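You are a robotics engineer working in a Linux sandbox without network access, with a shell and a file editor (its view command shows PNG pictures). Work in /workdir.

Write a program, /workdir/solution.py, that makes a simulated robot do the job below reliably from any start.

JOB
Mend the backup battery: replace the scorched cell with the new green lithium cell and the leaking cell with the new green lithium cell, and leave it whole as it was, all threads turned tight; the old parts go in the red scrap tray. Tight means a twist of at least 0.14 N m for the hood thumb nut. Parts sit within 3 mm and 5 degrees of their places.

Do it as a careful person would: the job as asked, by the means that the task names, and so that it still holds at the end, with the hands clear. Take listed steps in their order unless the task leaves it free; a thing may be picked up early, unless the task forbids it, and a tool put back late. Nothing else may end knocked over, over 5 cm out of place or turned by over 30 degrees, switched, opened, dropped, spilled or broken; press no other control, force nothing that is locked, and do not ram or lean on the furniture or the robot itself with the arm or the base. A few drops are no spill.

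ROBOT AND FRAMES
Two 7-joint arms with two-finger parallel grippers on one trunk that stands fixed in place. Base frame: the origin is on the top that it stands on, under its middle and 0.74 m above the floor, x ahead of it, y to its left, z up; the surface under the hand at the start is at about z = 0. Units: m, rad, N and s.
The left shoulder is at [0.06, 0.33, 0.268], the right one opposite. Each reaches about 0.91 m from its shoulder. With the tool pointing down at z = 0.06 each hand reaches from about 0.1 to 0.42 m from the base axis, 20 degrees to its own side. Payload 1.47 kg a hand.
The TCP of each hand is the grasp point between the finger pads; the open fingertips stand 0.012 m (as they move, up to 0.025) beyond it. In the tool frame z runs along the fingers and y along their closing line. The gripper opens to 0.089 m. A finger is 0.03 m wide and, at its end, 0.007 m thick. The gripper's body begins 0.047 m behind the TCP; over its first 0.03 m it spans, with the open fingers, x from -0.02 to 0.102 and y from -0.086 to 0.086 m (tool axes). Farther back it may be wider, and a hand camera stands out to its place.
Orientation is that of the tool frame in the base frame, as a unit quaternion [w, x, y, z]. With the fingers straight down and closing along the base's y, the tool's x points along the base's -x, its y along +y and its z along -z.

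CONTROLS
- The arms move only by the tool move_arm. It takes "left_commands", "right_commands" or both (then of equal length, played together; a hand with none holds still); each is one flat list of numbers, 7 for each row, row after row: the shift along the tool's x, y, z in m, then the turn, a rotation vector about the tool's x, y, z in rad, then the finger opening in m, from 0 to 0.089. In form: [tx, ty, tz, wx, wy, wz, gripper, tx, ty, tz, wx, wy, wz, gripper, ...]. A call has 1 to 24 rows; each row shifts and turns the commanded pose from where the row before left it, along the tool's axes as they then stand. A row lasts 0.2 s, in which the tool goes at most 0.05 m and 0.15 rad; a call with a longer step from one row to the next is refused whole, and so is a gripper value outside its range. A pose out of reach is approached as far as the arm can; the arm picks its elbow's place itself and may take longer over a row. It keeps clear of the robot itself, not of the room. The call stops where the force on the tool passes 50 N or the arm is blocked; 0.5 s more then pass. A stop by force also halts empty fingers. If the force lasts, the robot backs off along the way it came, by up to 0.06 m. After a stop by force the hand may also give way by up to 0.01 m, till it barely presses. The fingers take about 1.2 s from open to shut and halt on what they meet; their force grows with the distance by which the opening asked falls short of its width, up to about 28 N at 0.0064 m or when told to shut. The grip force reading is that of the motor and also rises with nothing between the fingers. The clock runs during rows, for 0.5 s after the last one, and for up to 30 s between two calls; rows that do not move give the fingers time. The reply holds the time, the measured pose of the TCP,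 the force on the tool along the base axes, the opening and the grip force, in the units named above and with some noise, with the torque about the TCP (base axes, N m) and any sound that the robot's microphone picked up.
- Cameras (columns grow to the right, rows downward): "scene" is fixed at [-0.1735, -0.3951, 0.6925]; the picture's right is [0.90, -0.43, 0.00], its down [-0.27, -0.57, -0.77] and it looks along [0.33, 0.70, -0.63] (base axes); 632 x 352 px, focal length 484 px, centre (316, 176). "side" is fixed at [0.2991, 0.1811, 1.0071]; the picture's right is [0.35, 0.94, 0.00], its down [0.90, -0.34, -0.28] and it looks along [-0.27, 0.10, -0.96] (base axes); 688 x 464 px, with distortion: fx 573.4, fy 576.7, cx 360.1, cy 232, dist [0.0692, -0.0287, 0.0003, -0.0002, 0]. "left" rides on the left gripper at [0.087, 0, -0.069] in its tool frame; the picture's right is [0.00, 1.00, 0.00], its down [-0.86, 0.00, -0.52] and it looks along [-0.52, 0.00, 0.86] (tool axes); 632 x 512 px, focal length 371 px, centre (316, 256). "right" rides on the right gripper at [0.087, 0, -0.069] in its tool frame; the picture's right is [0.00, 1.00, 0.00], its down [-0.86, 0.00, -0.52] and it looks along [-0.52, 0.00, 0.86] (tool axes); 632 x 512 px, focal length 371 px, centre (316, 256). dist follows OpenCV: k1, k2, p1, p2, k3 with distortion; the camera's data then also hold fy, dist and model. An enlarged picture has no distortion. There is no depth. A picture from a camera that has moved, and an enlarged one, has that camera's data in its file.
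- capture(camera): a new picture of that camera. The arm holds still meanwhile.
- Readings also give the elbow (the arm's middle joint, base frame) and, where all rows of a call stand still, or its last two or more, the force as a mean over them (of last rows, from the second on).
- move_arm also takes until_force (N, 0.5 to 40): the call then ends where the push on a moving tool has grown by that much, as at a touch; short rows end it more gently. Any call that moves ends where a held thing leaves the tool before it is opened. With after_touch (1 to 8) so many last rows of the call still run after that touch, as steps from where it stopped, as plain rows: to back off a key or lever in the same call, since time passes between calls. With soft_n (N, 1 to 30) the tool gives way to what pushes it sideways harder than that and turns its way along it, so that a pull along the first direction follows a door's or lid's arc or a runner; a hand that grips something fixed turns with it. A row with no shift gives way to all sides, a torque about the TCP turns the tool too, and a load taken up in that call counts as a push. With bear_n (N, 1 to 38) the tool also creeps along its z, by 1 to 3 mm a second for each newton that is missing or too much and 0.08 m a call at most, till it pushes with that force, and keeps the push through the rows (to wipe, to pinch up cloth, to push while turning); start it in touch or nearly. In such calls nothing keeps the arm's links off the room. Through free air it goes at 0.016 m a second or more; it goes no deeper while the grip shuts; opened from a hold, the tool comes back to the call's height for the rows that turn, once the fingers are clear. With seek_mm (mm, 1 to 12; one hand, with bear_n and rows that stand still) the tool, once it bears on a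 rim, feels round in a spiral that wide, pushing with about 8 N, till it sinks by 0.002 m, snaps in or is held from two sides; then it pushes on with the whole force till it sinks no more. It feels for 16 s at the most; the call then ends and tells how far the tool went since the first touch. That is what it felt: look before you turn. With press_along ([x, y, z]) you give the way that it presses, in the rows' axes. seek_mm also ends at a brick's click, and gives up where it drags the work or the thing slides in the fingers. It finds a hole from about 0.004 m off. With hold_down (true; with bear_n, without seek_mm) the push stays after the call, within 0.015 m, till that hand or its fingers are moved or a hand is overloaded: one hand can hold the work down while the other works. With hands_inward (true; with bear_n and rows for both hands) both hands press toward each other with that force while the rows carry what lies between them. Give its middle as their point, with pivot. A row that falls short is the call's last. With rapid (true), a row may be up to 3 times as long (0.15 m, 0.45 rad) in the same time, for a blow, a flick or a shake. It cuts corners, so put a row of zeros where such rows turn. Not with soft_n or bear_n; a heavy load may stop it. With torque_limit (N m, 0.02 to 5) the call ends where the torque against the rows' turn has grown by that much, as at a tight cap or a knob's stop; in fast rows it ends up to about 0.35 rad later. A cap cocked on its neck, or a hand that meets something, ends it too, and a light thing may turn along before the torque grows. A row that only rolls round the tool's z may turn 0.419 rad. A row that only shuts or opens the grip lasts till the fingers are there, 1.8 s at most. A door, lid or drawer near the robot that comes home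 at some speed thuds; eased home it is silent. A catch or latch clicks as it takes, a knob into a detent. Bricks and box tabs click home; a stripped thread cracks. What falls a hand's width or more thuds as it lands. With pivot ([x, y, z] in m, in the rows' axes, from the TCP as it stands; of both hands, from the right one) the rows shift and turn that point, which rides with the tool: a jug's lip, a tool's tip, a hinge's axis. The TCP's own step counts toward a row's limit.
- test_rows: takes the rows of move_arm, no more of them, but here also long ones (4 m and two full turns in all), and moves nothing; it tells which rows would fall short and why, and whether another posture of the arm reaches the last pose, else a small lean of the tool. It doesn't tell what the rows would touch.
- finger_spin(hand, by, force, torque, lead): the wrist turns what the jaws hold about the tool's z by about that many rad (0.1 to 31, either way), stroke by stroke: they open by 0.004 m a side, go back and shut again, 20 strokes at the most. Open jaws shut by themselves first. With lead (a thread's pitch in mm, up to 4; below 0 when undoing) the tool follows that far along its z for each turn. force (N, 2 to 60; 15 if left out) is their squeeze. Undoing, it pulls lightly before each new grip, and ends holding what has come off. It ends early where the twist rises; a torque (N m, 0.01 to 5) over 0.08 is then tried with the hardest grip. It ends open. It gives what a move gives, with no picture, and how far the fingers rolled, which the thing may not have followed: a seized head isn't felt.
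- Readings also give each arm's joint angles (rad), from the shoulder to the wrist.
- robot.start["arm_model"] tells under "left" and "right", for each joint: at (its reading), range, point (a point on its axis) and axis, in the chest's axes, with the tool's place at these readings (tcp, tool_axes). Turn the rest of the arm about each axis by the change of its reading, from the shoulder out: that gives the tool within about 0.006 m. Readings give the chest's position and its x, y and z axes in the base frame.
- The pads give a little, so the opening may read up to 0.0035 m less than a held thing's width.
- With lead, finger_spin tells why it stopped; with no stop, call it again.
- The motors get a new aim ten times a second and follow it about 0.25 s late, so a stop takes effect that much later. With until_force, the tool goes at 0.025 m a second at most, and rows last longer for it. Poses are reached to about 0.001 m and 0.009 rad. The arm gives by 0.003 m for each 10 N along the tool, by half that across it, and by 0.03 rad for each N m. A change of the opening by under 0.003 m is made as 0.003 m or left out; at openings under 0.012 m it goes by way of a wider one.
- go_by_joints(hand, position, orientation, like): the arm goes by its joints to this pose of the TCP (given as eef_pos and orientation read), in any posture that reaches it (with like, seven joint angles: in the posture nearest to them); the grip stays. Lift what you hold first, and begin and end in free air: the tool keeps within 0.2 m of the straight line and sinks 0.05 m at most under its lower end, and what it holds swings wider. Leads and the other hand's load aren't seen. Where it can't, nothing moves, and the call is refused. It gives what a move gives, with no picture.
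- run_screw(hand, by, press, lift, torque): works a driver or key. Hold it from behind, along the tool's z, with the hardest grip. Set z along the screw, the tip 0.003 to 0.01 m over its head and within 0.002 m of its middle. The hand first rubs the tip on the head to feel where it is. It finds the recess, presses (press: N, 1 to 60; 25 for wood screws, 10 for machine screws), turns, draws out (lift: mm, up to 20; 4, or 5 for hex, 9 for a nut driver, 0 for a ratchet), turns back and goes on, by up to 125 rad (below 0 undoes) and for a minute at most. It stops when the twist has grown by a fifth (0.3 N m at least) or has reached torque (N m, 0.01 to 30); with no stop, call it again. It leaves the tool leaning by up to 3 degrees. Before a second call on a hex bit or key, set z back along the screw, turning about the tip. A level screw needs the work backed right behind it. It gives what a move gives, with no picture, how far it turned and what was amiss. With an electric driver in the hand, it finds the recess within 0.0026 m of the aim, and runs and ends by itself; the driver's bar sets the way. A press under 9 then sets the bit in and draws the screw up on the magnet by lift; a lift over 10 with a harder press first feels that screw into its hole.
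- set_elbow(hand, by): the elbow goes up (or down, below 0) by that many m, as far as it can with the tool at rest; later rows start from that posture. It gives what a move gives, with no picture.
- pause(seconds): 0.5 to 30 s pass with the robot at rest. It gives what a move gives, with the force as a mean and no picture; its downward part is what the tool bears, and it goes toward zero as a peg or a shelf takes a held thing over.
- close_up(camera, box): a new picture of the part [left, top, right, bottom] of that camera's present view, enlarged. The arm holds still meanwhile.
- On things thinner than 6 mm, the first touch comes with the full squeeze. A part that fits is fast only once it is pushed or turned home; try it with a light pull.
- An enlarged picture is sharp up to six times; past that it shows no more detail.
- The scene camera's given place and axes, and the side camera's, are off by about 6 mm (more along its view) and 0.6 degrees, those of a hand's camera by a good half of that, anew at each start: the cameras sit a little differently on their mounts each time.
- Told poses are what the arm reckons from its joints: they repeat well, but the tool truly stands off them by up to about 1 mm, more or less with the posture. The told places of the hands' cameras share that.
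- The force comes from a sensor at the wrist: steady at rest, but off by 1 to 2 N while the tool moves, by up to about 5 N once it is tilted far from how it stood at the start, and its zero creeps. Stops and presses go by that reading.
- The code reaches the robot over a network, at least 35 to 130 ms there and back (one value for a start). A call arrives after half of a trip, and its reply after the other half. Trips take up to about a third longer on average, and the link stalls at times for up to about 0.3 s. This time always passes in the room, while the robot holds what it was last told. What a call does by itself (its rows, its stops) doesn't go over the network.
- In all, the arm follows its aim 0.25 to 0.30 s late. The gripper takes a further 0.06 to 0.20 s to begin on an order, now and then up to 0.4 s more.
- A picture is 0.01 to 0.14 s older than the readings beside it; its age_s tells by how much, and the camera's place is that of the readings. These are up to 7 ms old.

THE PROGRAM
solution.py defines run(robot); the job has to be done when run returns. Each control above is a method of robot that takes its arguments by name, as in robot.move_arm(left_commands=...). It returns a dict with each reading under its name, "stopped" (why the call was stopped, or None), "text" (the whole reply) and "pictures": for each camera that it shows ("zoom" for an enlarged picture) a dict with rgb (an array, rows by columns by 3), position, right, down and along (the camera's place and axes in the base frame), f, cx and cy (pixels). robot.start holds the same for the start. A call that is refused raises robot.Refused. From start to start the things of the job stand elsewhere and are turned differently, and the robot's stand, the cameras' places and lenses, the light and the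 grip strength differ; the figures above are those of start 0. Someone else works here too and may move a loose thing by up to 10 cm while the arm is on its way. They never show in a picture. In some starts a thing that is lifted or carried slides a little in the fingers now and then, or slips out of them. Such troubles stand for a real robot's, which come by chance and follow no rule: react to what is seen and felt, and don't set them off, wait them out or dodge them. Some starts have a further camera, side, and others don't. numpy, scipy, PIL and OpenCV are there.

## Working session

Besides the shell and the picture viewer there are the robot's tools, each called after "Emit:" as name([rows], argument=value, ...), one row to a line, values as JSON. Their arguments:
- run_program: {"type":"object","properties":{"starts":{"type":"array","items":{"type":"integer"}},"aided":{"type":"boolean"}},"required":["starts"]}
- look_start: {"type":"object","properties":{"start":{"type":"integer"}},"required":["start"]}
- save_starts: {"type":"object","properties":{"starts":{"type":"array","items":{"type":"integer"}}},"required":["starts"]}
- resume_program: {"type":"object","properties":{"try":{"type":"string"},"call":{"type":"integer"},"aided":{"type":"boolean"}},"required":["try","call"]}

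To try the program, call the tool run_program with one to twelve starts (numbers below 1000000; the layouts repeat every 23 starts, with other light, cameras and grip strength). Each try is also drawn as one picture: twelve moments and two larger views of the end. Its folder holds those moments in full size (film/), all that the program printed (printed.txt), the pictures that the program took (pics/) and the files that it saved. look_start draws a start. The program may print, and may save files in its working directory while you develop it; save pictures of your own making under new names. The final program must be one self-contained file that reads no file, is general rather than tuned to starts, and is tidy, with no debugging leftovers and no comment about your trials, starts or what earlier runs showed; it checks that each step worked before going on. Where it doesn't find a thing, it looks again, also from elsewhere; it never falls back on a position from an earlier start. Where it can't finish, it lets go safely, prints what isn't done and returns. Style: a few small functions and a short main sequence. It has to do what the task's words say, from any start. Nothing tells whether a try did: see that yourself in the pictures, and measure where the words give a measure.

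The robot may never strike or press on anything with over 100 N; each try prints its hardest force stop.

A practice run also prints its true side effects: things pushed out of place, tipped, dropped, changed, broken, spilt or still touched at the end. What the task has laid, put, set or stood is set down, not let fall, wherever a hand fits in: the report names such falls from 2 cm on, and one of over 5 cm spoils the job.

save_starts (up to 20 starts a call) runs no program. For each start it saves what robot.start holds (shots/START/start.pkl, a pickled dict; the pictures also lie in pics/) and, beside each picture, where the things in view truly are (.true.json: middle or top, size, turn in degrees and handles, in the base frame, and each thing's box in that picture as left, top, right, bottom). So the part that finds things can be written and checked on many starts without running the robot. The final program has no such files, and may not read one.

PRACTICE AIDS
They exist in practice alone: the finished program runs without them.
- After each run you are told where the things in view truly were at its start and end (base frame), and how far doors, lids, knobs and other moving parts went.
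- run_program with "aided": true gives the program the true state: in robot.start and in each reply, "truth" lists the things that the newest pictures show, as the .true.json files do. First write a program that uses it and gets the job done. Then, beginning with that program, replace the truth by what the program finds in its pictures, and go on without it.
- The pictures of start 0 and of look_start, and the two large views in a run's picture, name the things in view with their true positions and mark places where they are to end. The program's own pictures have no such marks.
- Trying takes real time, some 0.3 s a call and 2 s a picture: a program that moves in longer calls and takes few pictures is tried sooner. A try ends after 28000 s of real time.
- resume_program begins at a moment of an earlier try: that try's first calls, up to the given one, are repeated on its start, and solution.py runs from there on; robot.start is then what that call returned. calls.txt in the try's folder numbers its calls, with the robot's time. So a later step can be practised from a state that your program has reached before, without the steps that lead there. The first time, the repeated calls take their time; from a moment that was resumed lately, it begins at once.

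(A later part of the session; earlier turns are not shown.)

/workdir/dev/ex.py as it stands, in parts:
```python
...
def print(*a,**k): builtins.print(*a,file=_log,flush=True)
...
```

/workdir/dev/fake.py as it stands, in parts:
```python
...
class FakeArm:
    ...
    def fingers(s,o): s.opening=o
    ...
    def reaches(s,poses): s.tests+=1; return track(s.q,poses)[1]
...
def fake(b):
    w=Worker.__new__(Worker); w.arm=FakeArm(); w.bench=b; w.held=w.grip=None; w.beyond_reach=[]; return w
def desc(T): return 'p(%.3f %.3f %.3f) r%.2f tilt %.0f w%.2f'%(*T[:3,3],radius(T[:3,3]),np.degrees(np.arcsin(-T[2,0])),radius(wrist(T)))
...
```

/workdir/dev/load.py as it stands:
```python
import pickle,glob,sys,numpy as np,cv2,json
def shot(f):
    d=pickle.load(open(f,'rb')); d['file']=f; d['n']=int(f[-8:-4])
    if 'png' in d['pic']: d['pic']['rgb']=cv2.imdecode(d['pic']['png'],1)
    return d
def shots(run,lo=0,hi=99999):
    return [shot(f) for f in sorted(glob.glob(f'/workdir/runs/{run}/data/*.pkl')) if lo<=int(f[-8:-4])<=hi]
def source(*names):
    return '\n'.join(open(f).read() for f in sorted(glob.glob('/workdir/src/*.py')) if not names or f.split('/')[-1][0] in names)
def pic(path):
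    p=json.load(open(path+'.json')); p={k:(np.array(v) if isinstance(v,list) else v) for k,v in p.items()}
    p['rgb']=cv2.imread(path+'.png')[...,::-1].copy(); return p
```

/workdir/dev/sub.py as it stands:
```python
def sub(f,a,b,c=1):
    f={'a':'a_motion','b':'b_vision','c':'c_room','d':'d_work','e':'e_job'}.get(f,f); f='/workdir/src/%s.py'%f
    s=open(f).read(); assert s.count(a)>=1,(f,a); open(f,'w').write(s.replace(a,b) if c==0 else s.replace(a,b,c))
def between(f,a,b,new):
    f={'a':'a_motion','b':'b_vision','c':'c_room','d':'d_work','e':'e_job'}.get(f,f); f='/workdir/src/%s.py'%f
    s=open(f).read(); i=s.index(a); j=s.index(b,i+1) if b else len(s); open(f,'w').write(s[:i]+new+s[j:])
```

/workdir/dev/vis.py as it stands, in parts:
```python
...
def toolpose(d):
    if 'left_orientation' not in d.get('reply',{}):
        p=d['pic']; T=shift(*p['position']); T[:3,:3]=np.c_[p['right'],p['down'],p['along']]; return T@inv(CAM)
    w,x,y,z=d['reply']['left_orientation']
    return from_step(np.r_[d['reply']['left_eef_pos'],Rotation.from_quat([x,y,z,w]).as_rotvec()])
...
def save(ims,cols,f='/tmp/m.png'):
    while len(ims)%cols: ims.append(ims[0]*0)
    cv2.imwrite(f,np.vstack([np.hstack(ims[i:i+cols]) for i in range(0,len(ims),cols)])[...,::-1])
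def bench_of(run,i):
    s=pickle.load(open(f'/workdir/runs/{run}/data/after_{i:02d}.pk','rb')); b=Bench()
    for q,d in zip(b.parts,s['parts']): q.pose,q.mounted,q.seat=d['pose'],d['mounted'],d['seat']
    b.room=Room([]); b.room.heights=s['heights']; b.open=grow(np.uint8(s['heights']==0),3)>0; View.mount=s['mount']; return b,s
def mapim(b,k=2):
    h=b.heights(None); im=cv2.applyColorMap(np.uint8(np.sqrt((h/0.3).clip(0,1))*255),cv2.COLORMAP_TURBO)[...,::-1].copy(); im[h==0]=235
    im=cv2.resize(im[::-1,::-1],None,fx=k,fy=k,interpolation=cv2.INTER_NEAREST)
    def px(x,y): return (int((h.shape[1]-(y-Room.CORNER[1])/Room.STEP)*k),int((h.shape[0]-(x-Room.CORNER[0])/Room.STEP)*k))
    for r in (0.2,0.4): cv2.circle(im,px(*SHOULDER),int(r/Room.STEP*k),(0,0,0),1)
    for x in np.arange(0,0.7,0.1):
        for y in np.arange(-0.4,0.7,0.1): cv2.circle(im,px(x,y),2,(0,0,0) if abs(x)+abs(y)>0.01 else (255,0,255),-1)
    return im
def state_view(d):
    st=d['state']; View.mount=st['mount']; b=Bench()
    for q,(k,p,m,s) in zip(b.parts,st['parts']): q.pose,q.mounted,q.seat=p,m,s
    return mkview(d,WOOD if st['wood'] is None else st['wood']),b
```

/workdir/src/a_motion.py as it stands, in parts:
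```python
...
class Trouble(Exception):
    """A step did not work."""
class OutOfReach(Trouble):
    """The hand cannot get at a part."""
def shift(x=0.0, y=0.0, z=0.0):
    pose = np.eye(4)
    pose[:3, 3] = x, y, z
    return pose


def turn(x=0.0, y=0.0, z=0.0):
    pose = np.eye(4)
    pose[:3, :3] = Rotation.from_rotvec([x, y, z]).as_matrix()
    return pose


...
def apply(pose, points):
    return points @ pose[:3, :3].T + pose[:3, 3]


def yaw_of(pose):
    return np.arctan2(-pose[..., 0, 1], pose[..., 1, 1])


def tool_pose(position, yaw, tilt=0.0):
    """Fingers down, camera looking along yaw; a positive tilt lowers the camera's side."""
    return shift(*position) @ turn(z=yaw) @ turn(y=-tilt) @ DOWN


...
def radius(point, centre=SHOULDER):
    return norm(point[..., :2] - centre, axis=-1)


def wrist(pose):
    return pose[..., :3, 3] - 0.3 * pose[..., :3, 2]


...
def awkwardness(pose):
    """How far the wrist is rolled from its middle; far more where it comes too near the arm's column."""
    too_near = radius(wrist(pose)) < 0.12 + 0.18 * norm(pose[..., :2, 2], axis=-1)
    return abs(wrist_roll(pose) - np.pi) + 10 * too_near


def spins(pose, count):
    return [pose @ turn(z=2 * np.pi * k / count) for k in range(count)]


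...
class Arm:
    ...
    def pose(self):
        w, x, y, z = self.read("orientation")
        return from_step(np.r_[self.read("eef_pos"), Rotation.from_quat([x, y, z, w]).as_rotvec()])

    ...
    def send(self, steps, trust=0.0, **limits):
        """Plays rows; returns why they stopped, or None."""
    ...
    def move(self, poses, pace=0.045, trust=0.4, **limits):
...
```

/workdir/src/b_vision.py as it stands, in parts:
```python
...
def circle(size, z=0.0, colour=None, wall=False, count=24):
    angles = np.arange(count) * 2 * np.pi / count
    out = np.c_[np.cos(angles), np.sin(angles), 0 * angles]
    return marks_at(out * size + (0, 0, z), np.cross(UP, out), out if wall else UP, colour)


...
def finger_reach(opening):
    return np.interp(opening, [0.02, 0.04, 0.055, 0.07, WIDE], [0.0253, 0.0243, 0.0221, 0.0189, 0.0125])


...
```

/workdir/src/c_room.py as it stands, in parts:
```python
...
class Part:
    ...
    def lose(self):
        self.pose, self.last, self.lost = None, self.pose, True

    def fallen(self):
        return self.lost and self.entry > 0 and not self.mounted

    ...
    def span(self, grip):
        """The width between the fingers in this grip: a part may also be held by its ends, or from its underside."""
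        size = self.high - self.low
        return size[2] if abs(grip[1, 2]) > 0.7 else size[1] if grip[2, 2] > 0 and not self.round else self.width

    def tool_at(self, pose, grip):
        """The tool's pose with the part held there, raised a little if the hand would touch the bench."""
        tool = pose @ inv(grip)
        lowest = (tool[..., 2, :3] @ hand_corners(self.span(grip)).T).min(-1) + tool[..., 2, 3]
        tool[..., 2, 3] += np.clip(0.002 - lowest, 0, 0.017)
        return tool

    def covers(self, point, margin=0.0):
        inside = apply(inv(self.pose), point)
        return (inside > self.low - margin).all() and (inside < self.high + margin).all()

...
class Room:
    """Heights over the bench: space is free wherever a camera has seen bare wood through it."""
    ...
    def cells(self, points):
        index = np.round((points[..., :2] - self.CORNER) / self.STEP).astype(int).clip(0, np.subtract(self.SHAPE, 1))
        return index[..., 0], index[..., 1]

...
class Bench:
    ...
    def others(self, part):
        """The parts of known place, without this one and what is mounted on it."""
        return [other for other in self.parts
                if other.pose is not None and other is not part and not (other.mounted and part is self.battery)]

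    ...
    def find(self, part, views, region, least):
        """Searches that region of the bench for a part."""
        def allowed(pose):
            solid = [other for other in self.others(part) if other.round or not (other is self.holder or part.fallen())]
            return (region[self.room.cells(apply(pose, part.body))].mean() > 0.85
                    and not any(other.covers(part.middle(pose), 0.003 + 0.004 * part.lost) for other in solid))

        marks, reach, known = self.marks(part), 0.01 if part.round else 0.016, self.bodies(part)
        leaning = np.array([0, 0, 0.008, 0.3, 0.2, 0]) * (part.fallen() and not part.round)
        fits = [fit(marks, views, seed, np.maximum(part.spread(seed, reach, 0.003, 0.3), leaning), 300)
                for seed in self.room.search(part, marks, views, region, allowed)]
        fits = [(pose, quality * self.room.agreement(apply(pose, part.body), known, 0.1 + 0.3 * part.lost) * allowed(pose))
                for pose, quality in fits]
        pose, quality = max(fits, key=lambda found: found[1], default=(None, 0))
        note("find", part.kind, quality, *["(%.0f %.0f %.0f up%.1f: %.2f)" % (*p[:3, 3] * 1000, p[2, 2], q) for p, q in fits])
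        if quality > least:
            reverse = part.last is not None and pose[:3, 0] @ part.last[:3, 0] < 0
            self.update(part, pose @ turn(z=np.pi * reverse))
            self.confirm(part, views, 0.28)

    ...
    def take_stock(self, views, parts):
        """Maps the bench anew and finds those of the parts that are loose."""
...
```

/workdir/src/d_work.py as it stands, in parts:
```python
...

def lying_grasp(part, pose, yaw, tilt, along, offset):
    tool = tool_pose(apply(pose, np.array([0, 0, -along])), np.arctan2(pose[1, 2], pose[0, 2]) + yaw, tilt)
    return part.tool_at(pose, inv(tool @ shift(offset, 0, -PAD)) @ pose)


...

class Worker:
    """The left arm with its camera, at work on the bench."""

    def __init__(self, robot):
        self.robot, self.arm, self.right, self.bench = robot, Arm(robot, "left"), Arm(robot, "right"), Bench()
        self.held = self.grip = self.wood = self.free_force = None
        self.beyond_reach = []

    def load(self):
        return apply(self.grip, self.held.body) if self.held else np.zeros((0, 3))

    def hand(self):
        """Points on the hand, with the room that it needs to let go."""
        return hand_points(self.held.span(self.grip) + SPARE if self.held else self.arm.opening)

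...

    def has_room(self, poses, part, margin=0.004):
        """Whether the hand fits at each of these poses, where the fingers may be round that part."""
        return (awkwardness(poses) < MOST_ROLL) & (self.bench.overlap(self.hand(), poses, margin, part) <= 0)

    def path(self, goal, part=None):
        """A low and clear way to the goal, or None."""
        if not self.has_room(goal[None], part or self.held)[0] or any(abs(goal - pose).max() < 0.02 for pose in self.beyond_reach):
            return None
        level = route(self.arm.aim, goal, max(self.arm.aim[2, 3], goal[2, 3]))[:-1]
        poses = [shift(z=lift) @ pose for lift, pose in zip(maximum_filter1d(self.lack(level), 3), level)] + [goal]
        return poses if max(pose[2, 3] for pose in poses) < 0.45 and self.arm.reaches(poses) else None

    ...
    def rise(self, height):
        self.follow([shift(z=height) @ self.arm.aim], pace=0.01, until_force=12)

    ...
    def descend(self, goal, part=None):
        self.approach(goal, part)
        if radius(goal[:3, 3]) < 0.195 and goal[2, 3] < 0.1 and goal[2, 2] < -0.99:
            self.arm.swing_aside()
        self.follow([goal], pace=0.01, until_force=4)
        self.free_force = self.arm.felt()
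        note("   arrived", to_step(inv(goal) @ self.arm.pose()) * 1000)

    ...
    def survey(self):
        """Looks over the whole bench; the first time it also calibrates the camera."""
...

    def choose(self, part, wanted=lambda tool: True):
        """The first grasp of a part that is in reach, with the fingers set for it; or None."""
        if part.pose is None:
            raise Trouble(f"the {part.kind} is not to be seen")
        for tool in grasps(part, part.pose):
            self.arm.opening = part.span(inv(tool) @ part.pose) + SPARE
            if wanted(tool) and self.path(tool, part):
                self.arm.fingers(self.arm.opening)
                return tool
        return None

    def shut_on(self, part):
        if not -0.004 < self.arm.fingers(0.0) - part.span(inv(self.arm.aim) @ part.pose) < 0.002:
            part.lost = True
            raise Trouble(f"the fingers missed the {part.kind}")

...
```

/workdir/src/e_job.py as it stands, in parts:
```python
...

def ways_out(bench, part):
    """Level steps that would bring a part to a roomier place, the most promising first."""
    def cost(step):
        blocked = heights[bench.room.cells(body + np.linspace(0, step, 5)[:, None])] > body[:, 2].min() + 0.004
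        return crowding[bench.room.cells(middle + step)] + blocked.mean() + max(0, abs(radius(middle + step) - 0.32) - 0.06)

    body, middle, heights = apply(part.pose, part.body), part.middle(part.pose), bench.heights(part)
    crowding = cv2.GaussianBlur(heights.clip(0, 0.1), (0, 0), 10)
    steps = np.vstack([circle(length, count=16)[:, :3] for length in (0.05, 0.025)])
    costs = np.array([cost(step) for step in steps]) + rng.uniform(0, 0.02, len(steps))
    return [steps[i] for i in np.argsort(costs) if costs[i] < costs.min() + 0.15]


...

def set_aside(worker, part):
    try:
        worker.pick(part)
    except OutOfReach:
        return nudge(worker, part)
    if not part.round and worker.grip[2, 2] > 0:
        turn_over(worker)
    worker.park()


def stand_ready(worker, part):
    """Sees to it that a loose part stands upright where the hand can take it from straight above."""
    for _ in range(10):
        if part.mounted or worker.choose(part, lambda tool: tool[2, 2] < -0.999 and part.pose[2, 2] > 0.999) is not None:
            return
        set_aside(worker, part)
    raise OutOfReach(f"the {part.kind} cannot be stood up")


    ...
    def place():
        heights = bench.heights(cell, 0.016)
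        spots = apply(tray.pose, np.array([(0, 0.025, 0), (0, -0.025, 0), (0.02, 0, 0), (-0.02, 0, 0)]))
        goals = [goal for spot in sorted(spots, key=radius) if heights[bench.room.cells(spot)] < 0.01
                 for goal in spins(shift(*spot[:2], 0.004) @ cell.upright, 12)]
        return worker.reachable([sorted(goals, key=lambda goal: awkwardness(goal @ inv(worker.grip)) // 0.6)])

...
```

View /workdir/runs/037_start109/film.png

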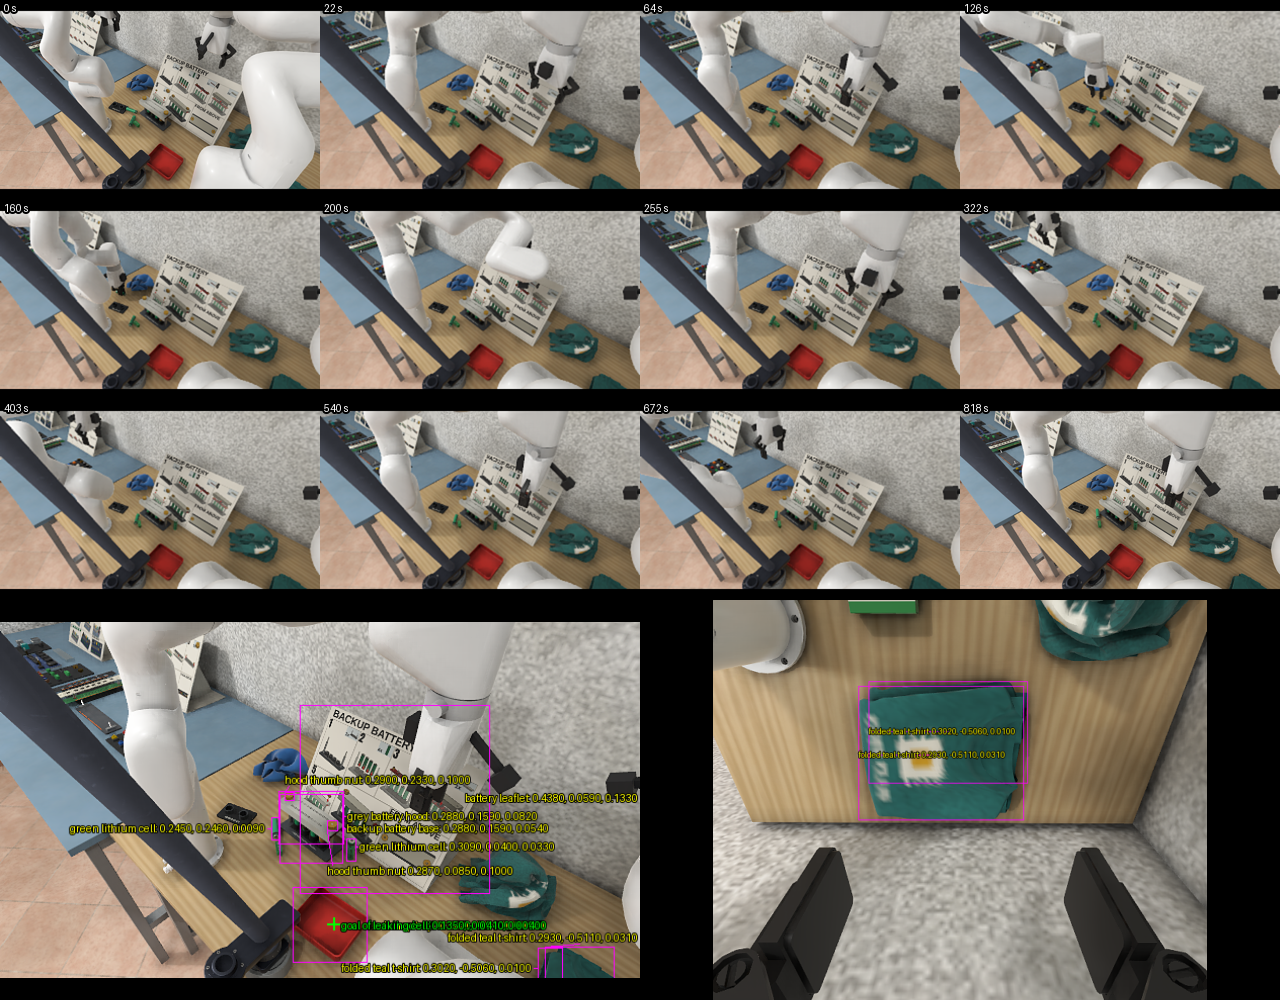

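```bash
cd /workdir && awk '/take off hood 1/{f=1} f' runs/037_start36/log.txt | grep -E "=====|TROUBLE|confirm hood|lower|bear|until_force': 6|between|SLID|^find" | sed 's/ J \[[^]]*\]//' | cut -c1-110 > /tmp/x; head -16 /tmp/x; echo ...; tail -22 /tmp/x; echo; grep -E "=====|TROUBLE|confirm nut|lower|bear|until_force': 6|between|SLID|^find" runs/037_start35/log.txt | awk '/take off nut 1/{f=1} f' | cut -c1-110 > /tmp/x;  head -8 /tmp/x; echo ...; grep -B8 -m1 "no room" /tmp/x; cd dev; python3 - <<'E'
from vis import *
ims=[]
for r,i in (('037_start35',2),('037_start36',3)):
    b,s=bench_of(r,i); ims.append(mapim(b,2)[60:380,60:560])
for r,lo in (('037_start35',780),('037_start36',520)):
    S=[d for d in shots(r,lo,lo+60) if toolpose(d)[2,3]>0.3]; print([(d['n'],toolpose(d)[:2,3].round(2)) for d in S][:10])
    d=min(S,key=lambda d:norm(toolpose(d)[:2,3]-((0.3,-0.15) if '35' in r else (0.28,0.12))))
    ims.append(cv2.resize(d['pic']['rgb'][:404],(500,320)))
save(ims,2)
E
```

```text
===== take off hood 1 @330
find hood 0.674 (206 132 23 up1.0: 0.67) (206 132 0 up-1.0: 0.59) (196 125 1 up-1.0: 0.35) (205 133 23 up1.0: 
confirm hood 0.750 [0.0023 -0.0240 0.0593] [0.2059 0.1319 0.0234] 125.460
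#384 574/699 move l 10 {'until_force': 6} p [0.1508, 0.1789, 0.0383] F [0.1, 0.3, 0.5] Tz 0.01 w 0.0 
find hood 0.715 (227 111 0 up-1.0: 0.63) (227 111 23 up1.0: 0.72) (236 98 0 up-1.0: 0.48) (234 102 23 up1.0: 0
confirm hood 0.730 [0.0008 0.0357 0.0132] [0.2272 0.1106 0.0234] 126.835
#430 662/765 move l 10 {'until_force': 6} p [0.2942, 0.0827, 0.0365] F [0.6, 0.3, 0.4] Tz -0.02 w 0.0 
find hood 0.732 (225 110 24 up1.0: 0.73) (224 110 0 up-1.0: 0.64) (224 110 0 up-1.0: 0.64) (239 88 1 up-1.0: 0
confirm hood 0.751 [-0.0007 -0.0261 -0.0169] [0.2245 0.1101 0.0236] 125.546
#476 756/857 move l 10 {'until_force': 6} p [0.2907, 0.0825, 0.0367] F [0.5, 0.3, 0.2] Tz 0.0 w 0.0 
find hood 0.703 (221 109 0 up-1.0: 0.62) (221 109 23 up1.0: 0.70) (221 109 0 up-1.0: 0.62) (202 136 0 up-1.0: 
confirm hood 0.760 [0.0113 -0.0086 0.0038] [0.2209 0.1089 0.0233] 123.819
#523 849/942 move l 10 {'until_force': 6} p [0.2868, 0.0813, 0.0356] F [0.0, 0.0, -0.1] Tz 0.0 w 0.0 
find hood 0.696 (218 108 0 up-1.0: 0.61) (219 108 23 up1.0: 0.70) (227 95 1 up-1.0: 0.53) (211 119 0 up-1.0: 0
confirm hood 0.771 [0.0162 0.0260 0.0037] [0.2188 0.1083 0.0235] 122.648
#570 942/1020 move l 10 {'until_force': 6} p [0.2837, 0.0813, 0.0361] F [0.2, 0.2, -0.2] Tz -0.02 w 0.0 
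...
confirm hood 0.767 [0.0000 0.0000 0.0000] [0.2304 0.0837 0.0232] 121.881
#2597 4713/3733 move l 16 {'until_force': 6} p [0.2586, 0.0478, 0.0367] F [-0.4, -1.2, -0.5] Tz 0.06 w 0.0 
find hood 0.693 (192 125 23 up1.0: 0.69) (192 125 0 up-1.0: 0.61) (192 125 0 up-1.0: 0.61) (186 134 0 up-1.0: 
confirm hood 0.773 [0.0351 -0.0068 -0.0001] [0.1923 0.1252 0.0234] 124.081
#2649 4810/3798 move l 10 {'until_force': 6} p [0.1638, 0.1872, 0.0372] F [-1.2, -0.6, -0.2] Tz -0.02 w 0.0 
find hood 0.755 (207 95 0 up-1.0: 0.67) (206 97 23 up1.0: 0.72) (208 94 1 up-1.0: 0.64) (207 96 23 up1.0: 0.76
confirm hood 0.788 [-0.0456 0.0086 -0.0232] [0.2069 0.0957 0.0233] 122.697
#2697 4912/3863 move l 10 {'until_force': 6} p [0.1413, 0.1223, 0.0357] F [-0.9, -1.2, 0.3] Tz 0.01 w 0.0 
find hood 0.711 (208 96 23 up1.0: 0.71) (208 96 23 up1.0: 0.71) (211 90 0 up-1.0: 0.56) (207 96 0 up-1.0: 0.64
confirm hood 0.781 [-0.0095 0.0143 -0.0161] [0.2077 0.0961 0.0233] 122.278
#2747 5015/3932 move l 10 {'until_force': 6} p [0.1432, 0.1237, 0.0365] F [-1.1, -1.5, 0.1] Tz 0.02 w 0.0 
find hood 0.722 (209 97 23 up1.0: 0.72) (209 97 1 up-1.0: 0.64) (206 103 24 up1.0: 0.51) (218 83 24 up1.0: 0.5
confirm hood 0.785 [-0.0260 -0.0264 -0.0063] [0.2092 0.0968 0.0235] 121.408
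#2795 5116/4002 move l 10 {'until_force': 6} p [0.262, 0.043, 0.0358] F [-1.0, -1.7, 0.2] Tz 0.02 w 0.0 
find hood 0.713 (188 120 24 up1.0: 0.71) (187 120 1 up-1.0: 0.62) (193 111 1 up-1.0: 0.52) (194 110 24 up1.0: 
confirm hood 0.786 [-0.0069 0.0043 -0.0316] [0.1876 0.1201 0.0235] 123.572
#2846 5211/4085 move l 10 {'until_force': 6} p [0.1551, 0.1821, 0.0367] F [-1.3, -1.1, -0.2] Tz 0.02 w 0.0 
find hood 0.761 (203 93 23 up1.0: 0.76) (201 96 0 up-1.0: 0.59) (203 93 1 up-1.0: 0.67) (207 87 24 up1.0: 0.53
confirm hood 0.783 [0.0669 -0.0151 0.0281] [0.2034 0.0929 0.0235] 124.299
===== take off board 0 @2885
   between 0.530
   lower True -1.157

===== take off nut 1 @171
find nut 0.365 (379 -110 11 up0.0: 0.37) (388 -110 10 up0.0: 0.36) (381 -111 22 up1.0: 0.24) (383 -110 3 up-1.
confirm nut 0.453 [0.0000 0.0000 0.0000] [0.3786 -0.1105 0.0108] 4.970
TROUBLE the nut is out of reach 
===== take off nut 2 @212
confirm nut 0.499 [-0.1143 -0.1141 -0.4230] [0.3785 -0.1106 0.0103] 3.139
TROUBLE the nut is out of reach 
===== take off nut 3 @249
...
#496 811/1009 move l 13 {'bear_n': 4} p [0.3405, -0.0693, 0.0279] F [3.0, -0.3, 4.6] Tz -0.01 w 0.0 J [0.6, 0.
find nut 0.474 (387 -102 11 up0.0: 0.47) (377 -99 23 up0.0: 0.35) (298 247 95 up1.0: 0.00) (379 -103 11 up0.0:
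confirm nut 0.536 [0.0000 0.0000 0.0000] [0.3869 -0.1017 0.0108] -178.771
#541 892/1060 move l 6 {'bear_n': 4} p [0.3744, -0.1022, 0.0446] F [-0.4, 2.8, 5.6] Tz 0.0 w 0.0 J [0.8, 0.4, 
#542 896/1062 move l 13 {'bear_n': 4} p [0.3407, -0.0687, 0.0279] F [3.4, -1.1, 4.0] Tz -0.02 w 0.0 J [0.9, 0.
find nut 0.341 (383 -102 12 up1.0: 0.33) (384 -102 3 up-1.0: 0.33) (376 -99 24 up0.0: 0.20) (297 247 93 up1.0:
confirm nut 0.560 [-0.01 1.31 13.56] [0.2974 0.2482 0.1066] 154.284
===== take off nut 0 @579
TROUBLE there is no room to turn the nut 
[(782, array([0.3 , 0.27])), (786, array([0.27, 0.04])), (789, array([ 0.29, -0.16])), (792, array([0.4 , 0.01])), (795, array([0.46, 0.27])), (798, array([0.35, 0.49])), (801, array([0.29, 0.36])), (804, array([0.29, 0.12])), (807, array([ 0.27, -0.11])), (816, array([0.24, 0.52]))]
[(530, array([0.25, 0.51])), (534, array([0.31, 0.28])), (538, array([0.29, 0.06])), (542, array([ 0.29, -0.14])), (545, array([0.4 , 0.02])), (548, array([0.44, 0.25])), (551, array([0.36, 0.5 ])), (554, array([0.3 , 0.37])), (557, array([0.27, 0.12])), (561, array([ 0.25, -0.11]))]
```

View /tmp/m.png

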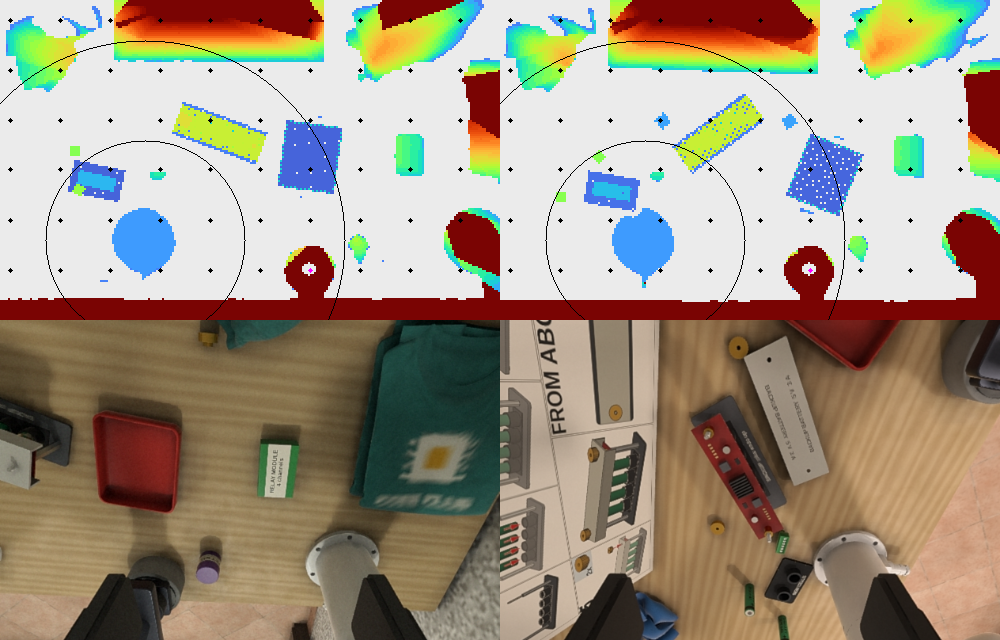

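```bash
cd /workdir && PYTHONPATH=dev python3 - <<'E'
from sub import *
between('d','def lying_grasp(','class Worker:','''def lying_grasp(part, pose, yaw, tilt, along, offset, roll=0.0):
    tool = tool_pose(apply(pose, np.array([0, 0, -along])), np.arctan2(pose[1, 2], pose[0, 2]) + yaw, tilt)
    return part.tool_at(pose, inv(tool @ shift(offset, 0, -PAD)) @ pose @ turn(z=roll))


def lying_grasps(part, pose):
    """Grasps from which a round part can be stood up; then those that only bring it to a better place."""
    def strain(tool):
        off_middle, too_near = radius(tool[:3, 3], part.middle(pose)[:2]), max(0, 0.22 - radius(wrist(tool)))
        return tool[2, 2] + 5 * (off_middle + too_near) + 0.03 * awkwardness(tool) + abs(tool[2, 1])

    alongs, offsets = (np.arange(0.002, 0.065, 0.0075), [0]) if part.cell else ([0.0045], (0, 0.006, -0.006, 0.012, -0.012))
    sides = itertools.product((0, np.pi), (0, 0.13, -0.13, 0.28, -0.28, 0.44, -0.5), alongs, offsets, (0, 0.18, -0.18))
    ends = itertools.product((np.pi / 2, -np.pi / 2), (0, 0.14, -0.14, 0.28, -0.28), [-part.centre[2]], (0, 0.01, -0.01))
    raising, sides, ends = ([lying_grasp(part, pose, *grip) for grip in grips] for grips in (RAISING_GRIPS[part.shape], sides, ends))
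    return raising + sorted(sides, key=strain) + sorted(ends, key=strain)


def grasps(part, pose):
    """Tool poses that hold the part at that pose, the plainest first."""
    if part.round and abs(pose[2, 2]) < 0.97:
        return lying_grasps(part, pose)
    top, edge = pose @ shift(z=part.hold), 0.02 if part.kind == "battery" else 0.006
    ways = [(0, 0), (0, 1), (0, -1), (0.26, 0), (0.52, 0), (0.52, 1), (-0.52, -1), (-0.26, 0), (0.13, 0), (-0.13, 0)]
    if part.kind == "nut":
        ways += [*itertools.product((0, 0.13, -0.13), (2, -2)), (0.26, 2), (-0.26, -2), (0.52, 2)]
    if pose[2, 2] < 0:
        ways, top = [(-0.96, 0), (0.44, -1.3)] * part.round + ways, pose @ shift(z=max(part.low[2], -0.012)) @ turn(x=np.pi)
    groups = [spins(top, 12 if part.round and not (part.cell and part.mounted) else 2)]
    if part.kind == "board" and pose[2, 2] > 0:
        groups.append(spins(top @ shift(z=0.002) @ turn(z=np.pi / 2), 2))
    elif part.entry and not part.round:
        groups += [spins(top @ shift(along), 2) for along in (0.035, -0.035, 0.07, -0.07)]
    return [part.tool_at(pose, inv(tool) @ pose) for frames in groups for tilt, off in ways
            for tool in sorted((frame @ tool_pose((0, 0, 0), 0, tilt) @ shift(off * edge, 0, -PAD) for frame in frames), key=awkwardness)]


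''')
between('d','    def choose(self, part','    def shut_on','''    def choose(self, part, wanted=lambda tool: True):
        """The first grasp of a part that is in reach, with the fingers set for it, narrowly if need be; or None."""
        if part.pose is None:
            raise Trouble(f"the {part.kind} is not to be seen")
        for spare, tool in itertools.product((SPARE, SPARE / 2), grasps(part, part.pose)):
            self.arm.opening = part.span(inv(tool) @ part.pose) + spare
            if wanted(tool) and self.path(tool, part):
                self.arm.fingers(self.arm.opening)
                return tool
        return None

''')
between('e','def ways_out(','def set_aside','''def ways_out(worker, part):
    """Level steps over free bench that bring a part to where the hand has room for it, the roomiest first."""
    body, heights, tools = apply(part.pose, part.body), worker.bench.heights(part, 0.004), np.array(grasps(part, part.pose)[::5])
    steps = np.vstack([circle(length, count=16)[:, :3] for length in (0.025, 0.05, 0.08)])
    swept = body + np.linspace(0 * steps, steps, 6)[:, :, None]
    blocked = (heights[worker.bench.room.cells(swept)] > body[:, 2].min() + 0.004).sum(2)
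    steps = steps[blocked.max(0) == blocked[0]]
    worker.arm.opening = part.width + SPARE
    room = np.array([worker.has_room(shift(*step) @ tools, part).mean() * rng.uniform(0.8, 1) for step in steps])
    return [steps[i] for i in np.argsort(-room) if room[i] > 0 and body[:, 2].max() < 0.045]


def fingertip_ways(part, step):
    """Tool poses along a push from behind the part, or along a roll under the fingertips; and which of the two it is."""
    middle, ahead = part.middle(part.pose), step / norm(step)
    behind = ahead * (((apply(part.pose, part.body) - middle) @ ahead).min() - 0.02)
    lines = [(np.linspace(behind, behind + step + 0.012 * ahead, 5), False)]
    if part.round and abs(part.pose[2, 2]) < 0.3 and abs(part.pose[:3, 2] @ ahead) < 0.4:
        lines.append((np.linspace(0, 0.04 * ahead, 5) + (0, 0, 0.008 + part.width / 2), True))
    for (line, rolls), tilt, yaw in itertools.product(lines, (0, 0.28, -0.28), np.arange(12) * np.pi / 6):
        yield np.array([tool_pose(middle + place, yaw, tilt) @ shift(z=-finger_reach(0)) for place in line]), rolls


def nudge(worker, part):
    """Gets a low part out of a tight spot with the shut fingertips."""
    arm, steps = worker.arm, ways_out(worker, part)
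    worker.rise(0.03)
    arm.fingers(0.0)
    for way, rolls in (found for step in steps for found in fingertip_ways(part, step)):
        path = worker.has_room(way, part, 0.002).all() and worker.path(way[0], part)
        if path and arm.reaches(path + [shift(z=-0.012 * rolls) @ way[0], way[-1]]):
            worker.descend(way[0], part)
            press = {"bear_n": 4, "press_along": (-arm.aim[2, :3]).tolist()} if rolls else {"until_force": 3}
            arm.send([np.zeros(6)] * 6 * rolls, 1.0, **press)
            arm.move([way[-1] @ inv(way[0]) @ arm.aim], 0.004, 1.0, **press)
            worker.rise(0.04)
            part.lose()
            return worker.survey()
    raise OutOfReach(f"the {part.kind} is out of reach")


''')
sub('e','''    for _ in range(10):
        if part.mounted or worker.choose(part, lambda tool: tool[2, 2] < -0.999 and part.pose[2, 2] > 0.999) is not None:''','''    def plain(tool):
        return tool[2, 2] < -0.999 and part.pose[2, 2] > 0.999 and radius(tool[:3, 3], part.pose[:2, 3]) < 0.008

    for _ in range(10):
        if part.mounted or worker.choose(part, plain) is not None:''')
between('c','        def allowed(pose):','        marks, reach, known','''        def allowed(pose):
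            solid = [other for other in self.others(part) if other.round or not (other is self.holder or part.fallen())]
            return region[self.room.cells(apply(pose, part.body))].mean() > 0.85 and not any(
                other.covers(part.middle(pose), 0.003 + 0.004 * part.lost + 0.009 * (other.kind == part.kind == "nut")) for other in solid)

''')
E
cat > /tmp/t6.py <<'E'
import sys,os; sys.path.insert(0,'/workdir/dev')
from fake import *
import vis; vis.note=lambda *a:0
def case(run,lo,hi,i):
    f='/tmp/case_%s_%d.pk'%(run,lo)
    S=[d for d in shots(run,lo,hi) if toolpose(d)[2,3]>0.3][:10]; v,b=state_view(S[-1]); b.open=bench_of(run,0)[0].open
    if os.path.exists(f):
        h,ps=pickle.load(open(f,'rb')); b.room=Room([]); b.room.heights=h
        for p,q in zip(b.parts,ps): p.pose=q
    else:
        vs=[state_view(x)[0] for x in S]
        for p in b.parts:
            if p.pose is None: p.lost=True
        b.take_stock(vs,b.parts); pickle.dump((b.room.heights,[p.pose for p in b.parts]),open(f,'wb'))
    return b,b.parts[i]
CASES=[('037_start26',175,230,5),('037_start35',171,212,5),('037_start35',171,212,6),('037_start36',330,380,3),('037_start109',143,200,7),('037_start109',143,200,8)]
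if __name__=='__main__':
  for c in CASES:
    b,p=case(*c); w=fake(b)
    if p.mounted: continue
    t=time.time(); tool=w.choose(p); print(c,p.kind,p.pose[:3,3].round(3),p.pose[:3,2].round(1),'->',None if tool is None else (desc(tool),round(tool[2,1],2),p.middle(inv(tool)@p.pose).round(3)),round(w.arm.opening,3),round(time.time()-t,1),w.arm.tests)
    if tool is None:
        w.descend=lambda t,p:(print('   descend',desc(t)),setattr(w.arm,'aim',t)); w.arm.send=lambda *a,**k:0; w.arm.move=lambda p,*a,**k:print('   move',(p[0]-w.arm.aim)[:3,3].round(3),list(k)); w.rise=lambda h:0; w.survey=lambda:0
        t=time.time()
        try: nudge(w,p)
        except Trouble as e: print('   ',e)
        print('   ',time.time()-t)
E
cd dev; grep -n "take off nut 1" ../runs/037_start26/log.txt; python3 /tmp/t6.py
```

```text
244:===== take off nut 1 @246Traceback (most recent call last):
  File "/tmp/t6.py", line 19, in <module>
    b,p=case(*c); w=fake(b)
        ~~~~^^^^
  File "/tmp/t6.py", line 6, in case
    S=[d for d in shots(run,lo,hi) if toolpose(d)[2,3]>0.3][:10]; v,b=state_view(S[-1]); b.open=bench_of(run,0)[0].open
                                                                                 ~^^^^
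IndexError: list index out of range
```

```bash
cd /workdir/dev; sed -i "s/('037_start26',175,230,5)/('037_start26',246,300,5),('037_start26',246,300,6)/" /tmp/t6.py; python3 /tmp/t6.py
```

```text
('037_start26', 246, 300, 5) nut [0.277 0.337 0.013] [0. 0. 1.] -> None 0.03 1.7 0
    the nut is out of reach
    2.934009075164795
('037_start35', 171, 212, 5) nut [ 0.388 -0.11   0.01 ] [1.  0.1 0. ] -> None 0.021 1.9 0
   descend p(0.374 -0.110 0.054) r0.54 tilt 16 w0.50
   move [-0.015  0.037  0.   ] ['bear_n', 'press_along']
    0.8468430042266846
('037_start36', 330, 380, 3) hood [0.206 0.132 0.023] [0. 0. 1.] -> None 0.06 0.7 0
    the hood is out of reach
    1.1661016941070557
('037_start109', 143, 200, 7) new cell [0.164 0.212 0.01 ] [-0.9 -0.5  0. ] -> ('p(0.216 0.238 0.033) r0.18 tilt 16 w0.21', np.float64(0.18), array([ 0.031, -0.002,  0.015])) 0.034 0.8 2
('037_start109', 143, 200, 8) new cell [0.309 0.04  0.065] [0. 0. 1.] -> ('p(0.309 0.040 0.068) r0.38 tilt -0 w0.38', np.float64(0.0), array([0.   , 0.   , 0.036])) 0.034 0.1 1
```

```bash
cd /workdir/dev; cat > /tmp/t7.py <<'E'
import sys; sys.path.insert(0,'/tmp')
from t6 import *
ims=[]
for c in (CASES[0],CASES[2],CASES[4]):
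    b,p=case(*c); w=fake(b); w.arm.opening=p.width+0.008; H=b.heights(p,0.004); res=[]
    for t in grasps(p,p.pose):
        P=apply(t,w.hand()); o=H[b.room.cells(P)]-P[:,2]
        res.append(((o>0).sum(),awkwardness(t),t,w.hand()[o>0],P[o>0],H[b.room.cells(P)][o>0]))
    res=[r for r in res if r[1]<MOST_ROLL]; res.sort(key=lambda r:r[0]); print(c)
    for r in res[:3]: print('  ',r[0],desc(r[2]),'yaw %.0f'%np.degrees(yaw_of(r[2])),r[3].mean(0).round(3),r[4].mean(0).round(3),r[5].mean().round(3))
    body=apply(p.pose,p.body); print('  blocked',(H[b.room.cells(body)]>body[:,2].min()+0.004).mean(),[s[:2].round(3) for s in ways_out(w,p)][:4])
    m=mapim(b,6); x,y=p.pose[:2,3]; u,v=(310-(y+0.5)/0.004)*6,(190-(x+0.1)/0.004)*6
    ims.append(cv2.getRectSubPix(m,(400,400),(u,v)))
save(ims,3)
E
python3 /tmp/t7.py
```

```text
('037_start26', 246, 300, 5)
   6 p(0.267 0.346 0.029) r0.21 tilt 7 w0.18 yaw -42 [-0.012  0.018  0.025] [0.291 0.349 0.006] 0.008
   34 p(0.268 0.345 0.028) r0.21 tilt -0 w0.21 yaw -42 [-0.02   0.021 -0.041] [0.297 0.347 0.069] 0.082
   55 p(0.274 0.340 0.030) r0.21 tilt 15 w0.17 yaw -42 [-0.012  0.02   0.008] [0.298 0.346 0.025] 0.085
  blocked 0.11764705882352941 [array([0.  , 0.08]), array([-0.031,  0.074]), array([-0.08,  0.  ]), array([-0.05,  0.  ])]
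('037_start35', 171, 212, 5)
   26 p(0.366 -0.110 0.034) r0.54 tilt 25 w0.44 yaw 6 [-0.007 -0.023  0.015] [ 0.381 -0.133  0.027] 0.047
   26 p(0.366 -0.111 0.034) r0.54 tilt -28 w0.44 yaw -174 [0.011 0.022 0.011] [ 0.383 -0.132  0.033] 0.053
   27 p(0.368 -0.110 0.033) r0.54 tilt 16 w0.45 yaw 6 [-0.008 -0.023  0.013] [ 0.382 -0.133  0.027] 0.046
  blocked 0.0 [array([-0.057,  0.057]), array([-0.031,  0.074]), array([-0.019,  0.046]), array([-0.046,  0.019])]
('037_start36', 330, 380, 3)
   13 p(0.254 0.065 0.029) r0.33 tilt 30 w0.48 yaw 125 [-0.015 -0.068 -0.03 ] [0.31  0.103 0.062] 0.077
   30 p(0.251 0.069 0.029) r0.32 tilt 30 w0.47 yaw 125 [-0.013 -0.068 -0.033] [0.309 0.105 0.064] 0.079
   78 p(0.249 0.072 0.028) r0.32 tilt 15 w0.40 yaw 125 [-0.01  -0.07  -0.039] [0.306 0.112 0.068] 0.087
  blocked 0.0 [array([-0.046,  0.019]), array([-0.074,  0.031]), array([-0.023, -0.01 ]), array([-0.05,  0.  ])]
```

View /tmp/m.png

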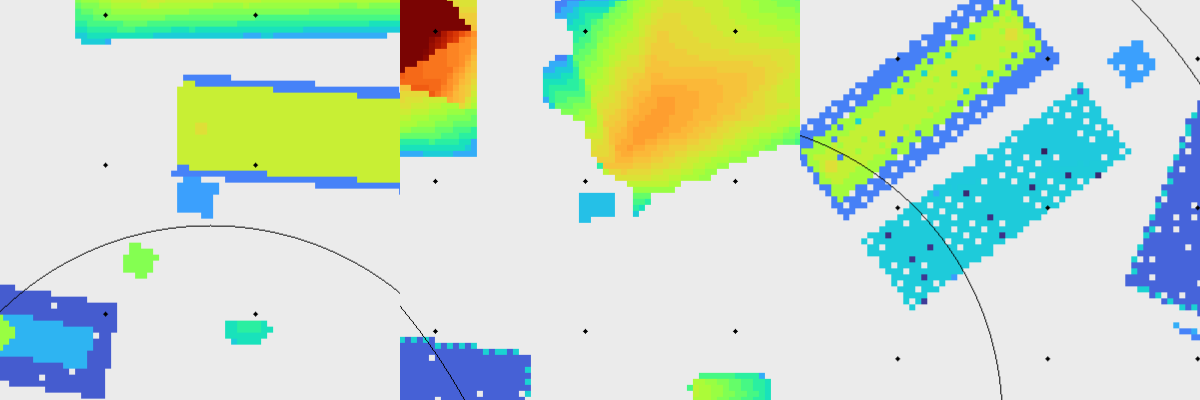

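```bash
cd /workdir && PYTHONPATH=dev python3 - <<'E'
from sub import *
sub('d','''        for spare, tool in itertools.product((SPARE, SPARE / 2), grasps(part, part.pose)):
''','''        for (spare, self.margin), tool in itertools.product(((SPARE, 0.004), (SPARE / 2, 0.0)), grasps(part, part.pose)):
''')
sub('d','''    def has_room(self, poses, part, margin=0.004):''','''    def has_room(self, poses, part, margin):''')
sub('d','''        if not self.has_room(goal[None], part or self.held)[0] or any(abs(goal - pose).max() < 0.02 for pose in self.beyond_reach):
            return None''','''        failed = any(abs(goal - pose).max() < 0.02 for pose in self.beyond_reach)
        if failed or not self.has_room(goal[None], part or self.held, self.margin)[0]:
            return None''')
sub('d','self.beyond_reach = []','self.margin, self.beyond_reach = 0.004, []')
sub('d','spins(top, 12 if part.round','spins(top, 24 if part.round')
sub('e','worker.has_room(shift(*step) @ tools, part).mean()','worker.has_room(shift(*step) @ tools, part, 0.004).mean()')
sub('e','''    steps = np.vstack([circle(length, count=16)[:, :3] for length in (0.025, 0.05, 0.08)])
''','''    steps = np.vstack([circle(length, count=16 if part.round else 4)[:, :3] for length in (0.025, 0.05, 0.08)])
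    steps = apply(turn(z=yaw_of(part.pose)), steps)
''')
sub('e','''    for (line, rolls), tilt, yaw in itertools.product(lines, (0, 0.28, -0.28), np.arange(12) * np.pi / 6):
''','''    yaws = np.arctan2(step[1], step[0]) + np.arange(8) * np.pi / 4
    for (line, rolls), tilt, yaw in itertools.product(lines, (0, 0.28, -0.28, 0.5, -0.5), yaws):
''')
sub('e','''def plain(tool):
        return tool[2, 2] < -0.999 and''','''def plain(tool):
        return worker.margin > 0 and tool[2, 2] < -0.999 and''')
E
sed -i 's/w.beyond_reach=\[\];/w.beyond_reach=[]; w.margin=0.004;/' dev/fake.py; cd dev; python3 /tmp/t6.py
```

```text
('037_start26', 246, 300, 5) nut [0.277 0.337 0.013] [0. 0. 1.] -> ('p(0.266 0.343 0.028) r0.21 tilt -0 w0.21', np.float64(0.0), array([-0.012, -0.   ,  0.021])) 0.03 2.3 1
('037_start35', 171, 212, 5) nut [ 0.388 -0.11   0.01 ] [1.  0.1 0. ] -> None 0.021 1.4 0
   descend p(0.374 -0.108 0.054) r0.54 tilt 16 w0.48
   move [-0.019  0.035  0.   ] ['bear_n', 'press_along']
    0.8046092987060547
('037_start36', 330, 380, 3) hood [0.206 0.132 0.023] [0. 0. 1.] -> None 0.06 0.6 0
   descend p(0.269 0.044 0.037) r0.35 tilt -0 w0.35
   move [-0.053  0.075  0.   ] ['until_force']
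    0.31762027740478516
('037_start109', 143, 200, 7) new cell [0.164 0.212 0.01 ] [-0.9 -0.5  0. ] -> ('p(0.216 0.238 0.033) r0.18 tilt 16 w0.21', np.float64(0.18), array([ 0.031, -0.002,  0.015])) 0.034 0.8 2
('037_start109', 143, 200, 8) new cell [0.309 0.04  0.065] [0. 0. 1.] -> ('p(0.309 0.040 0.068) r0.38 tilt -0 w0.38', np.float64(0.0), array([0.   , 0.   , 0.036])) 0.034 0.1 1
```

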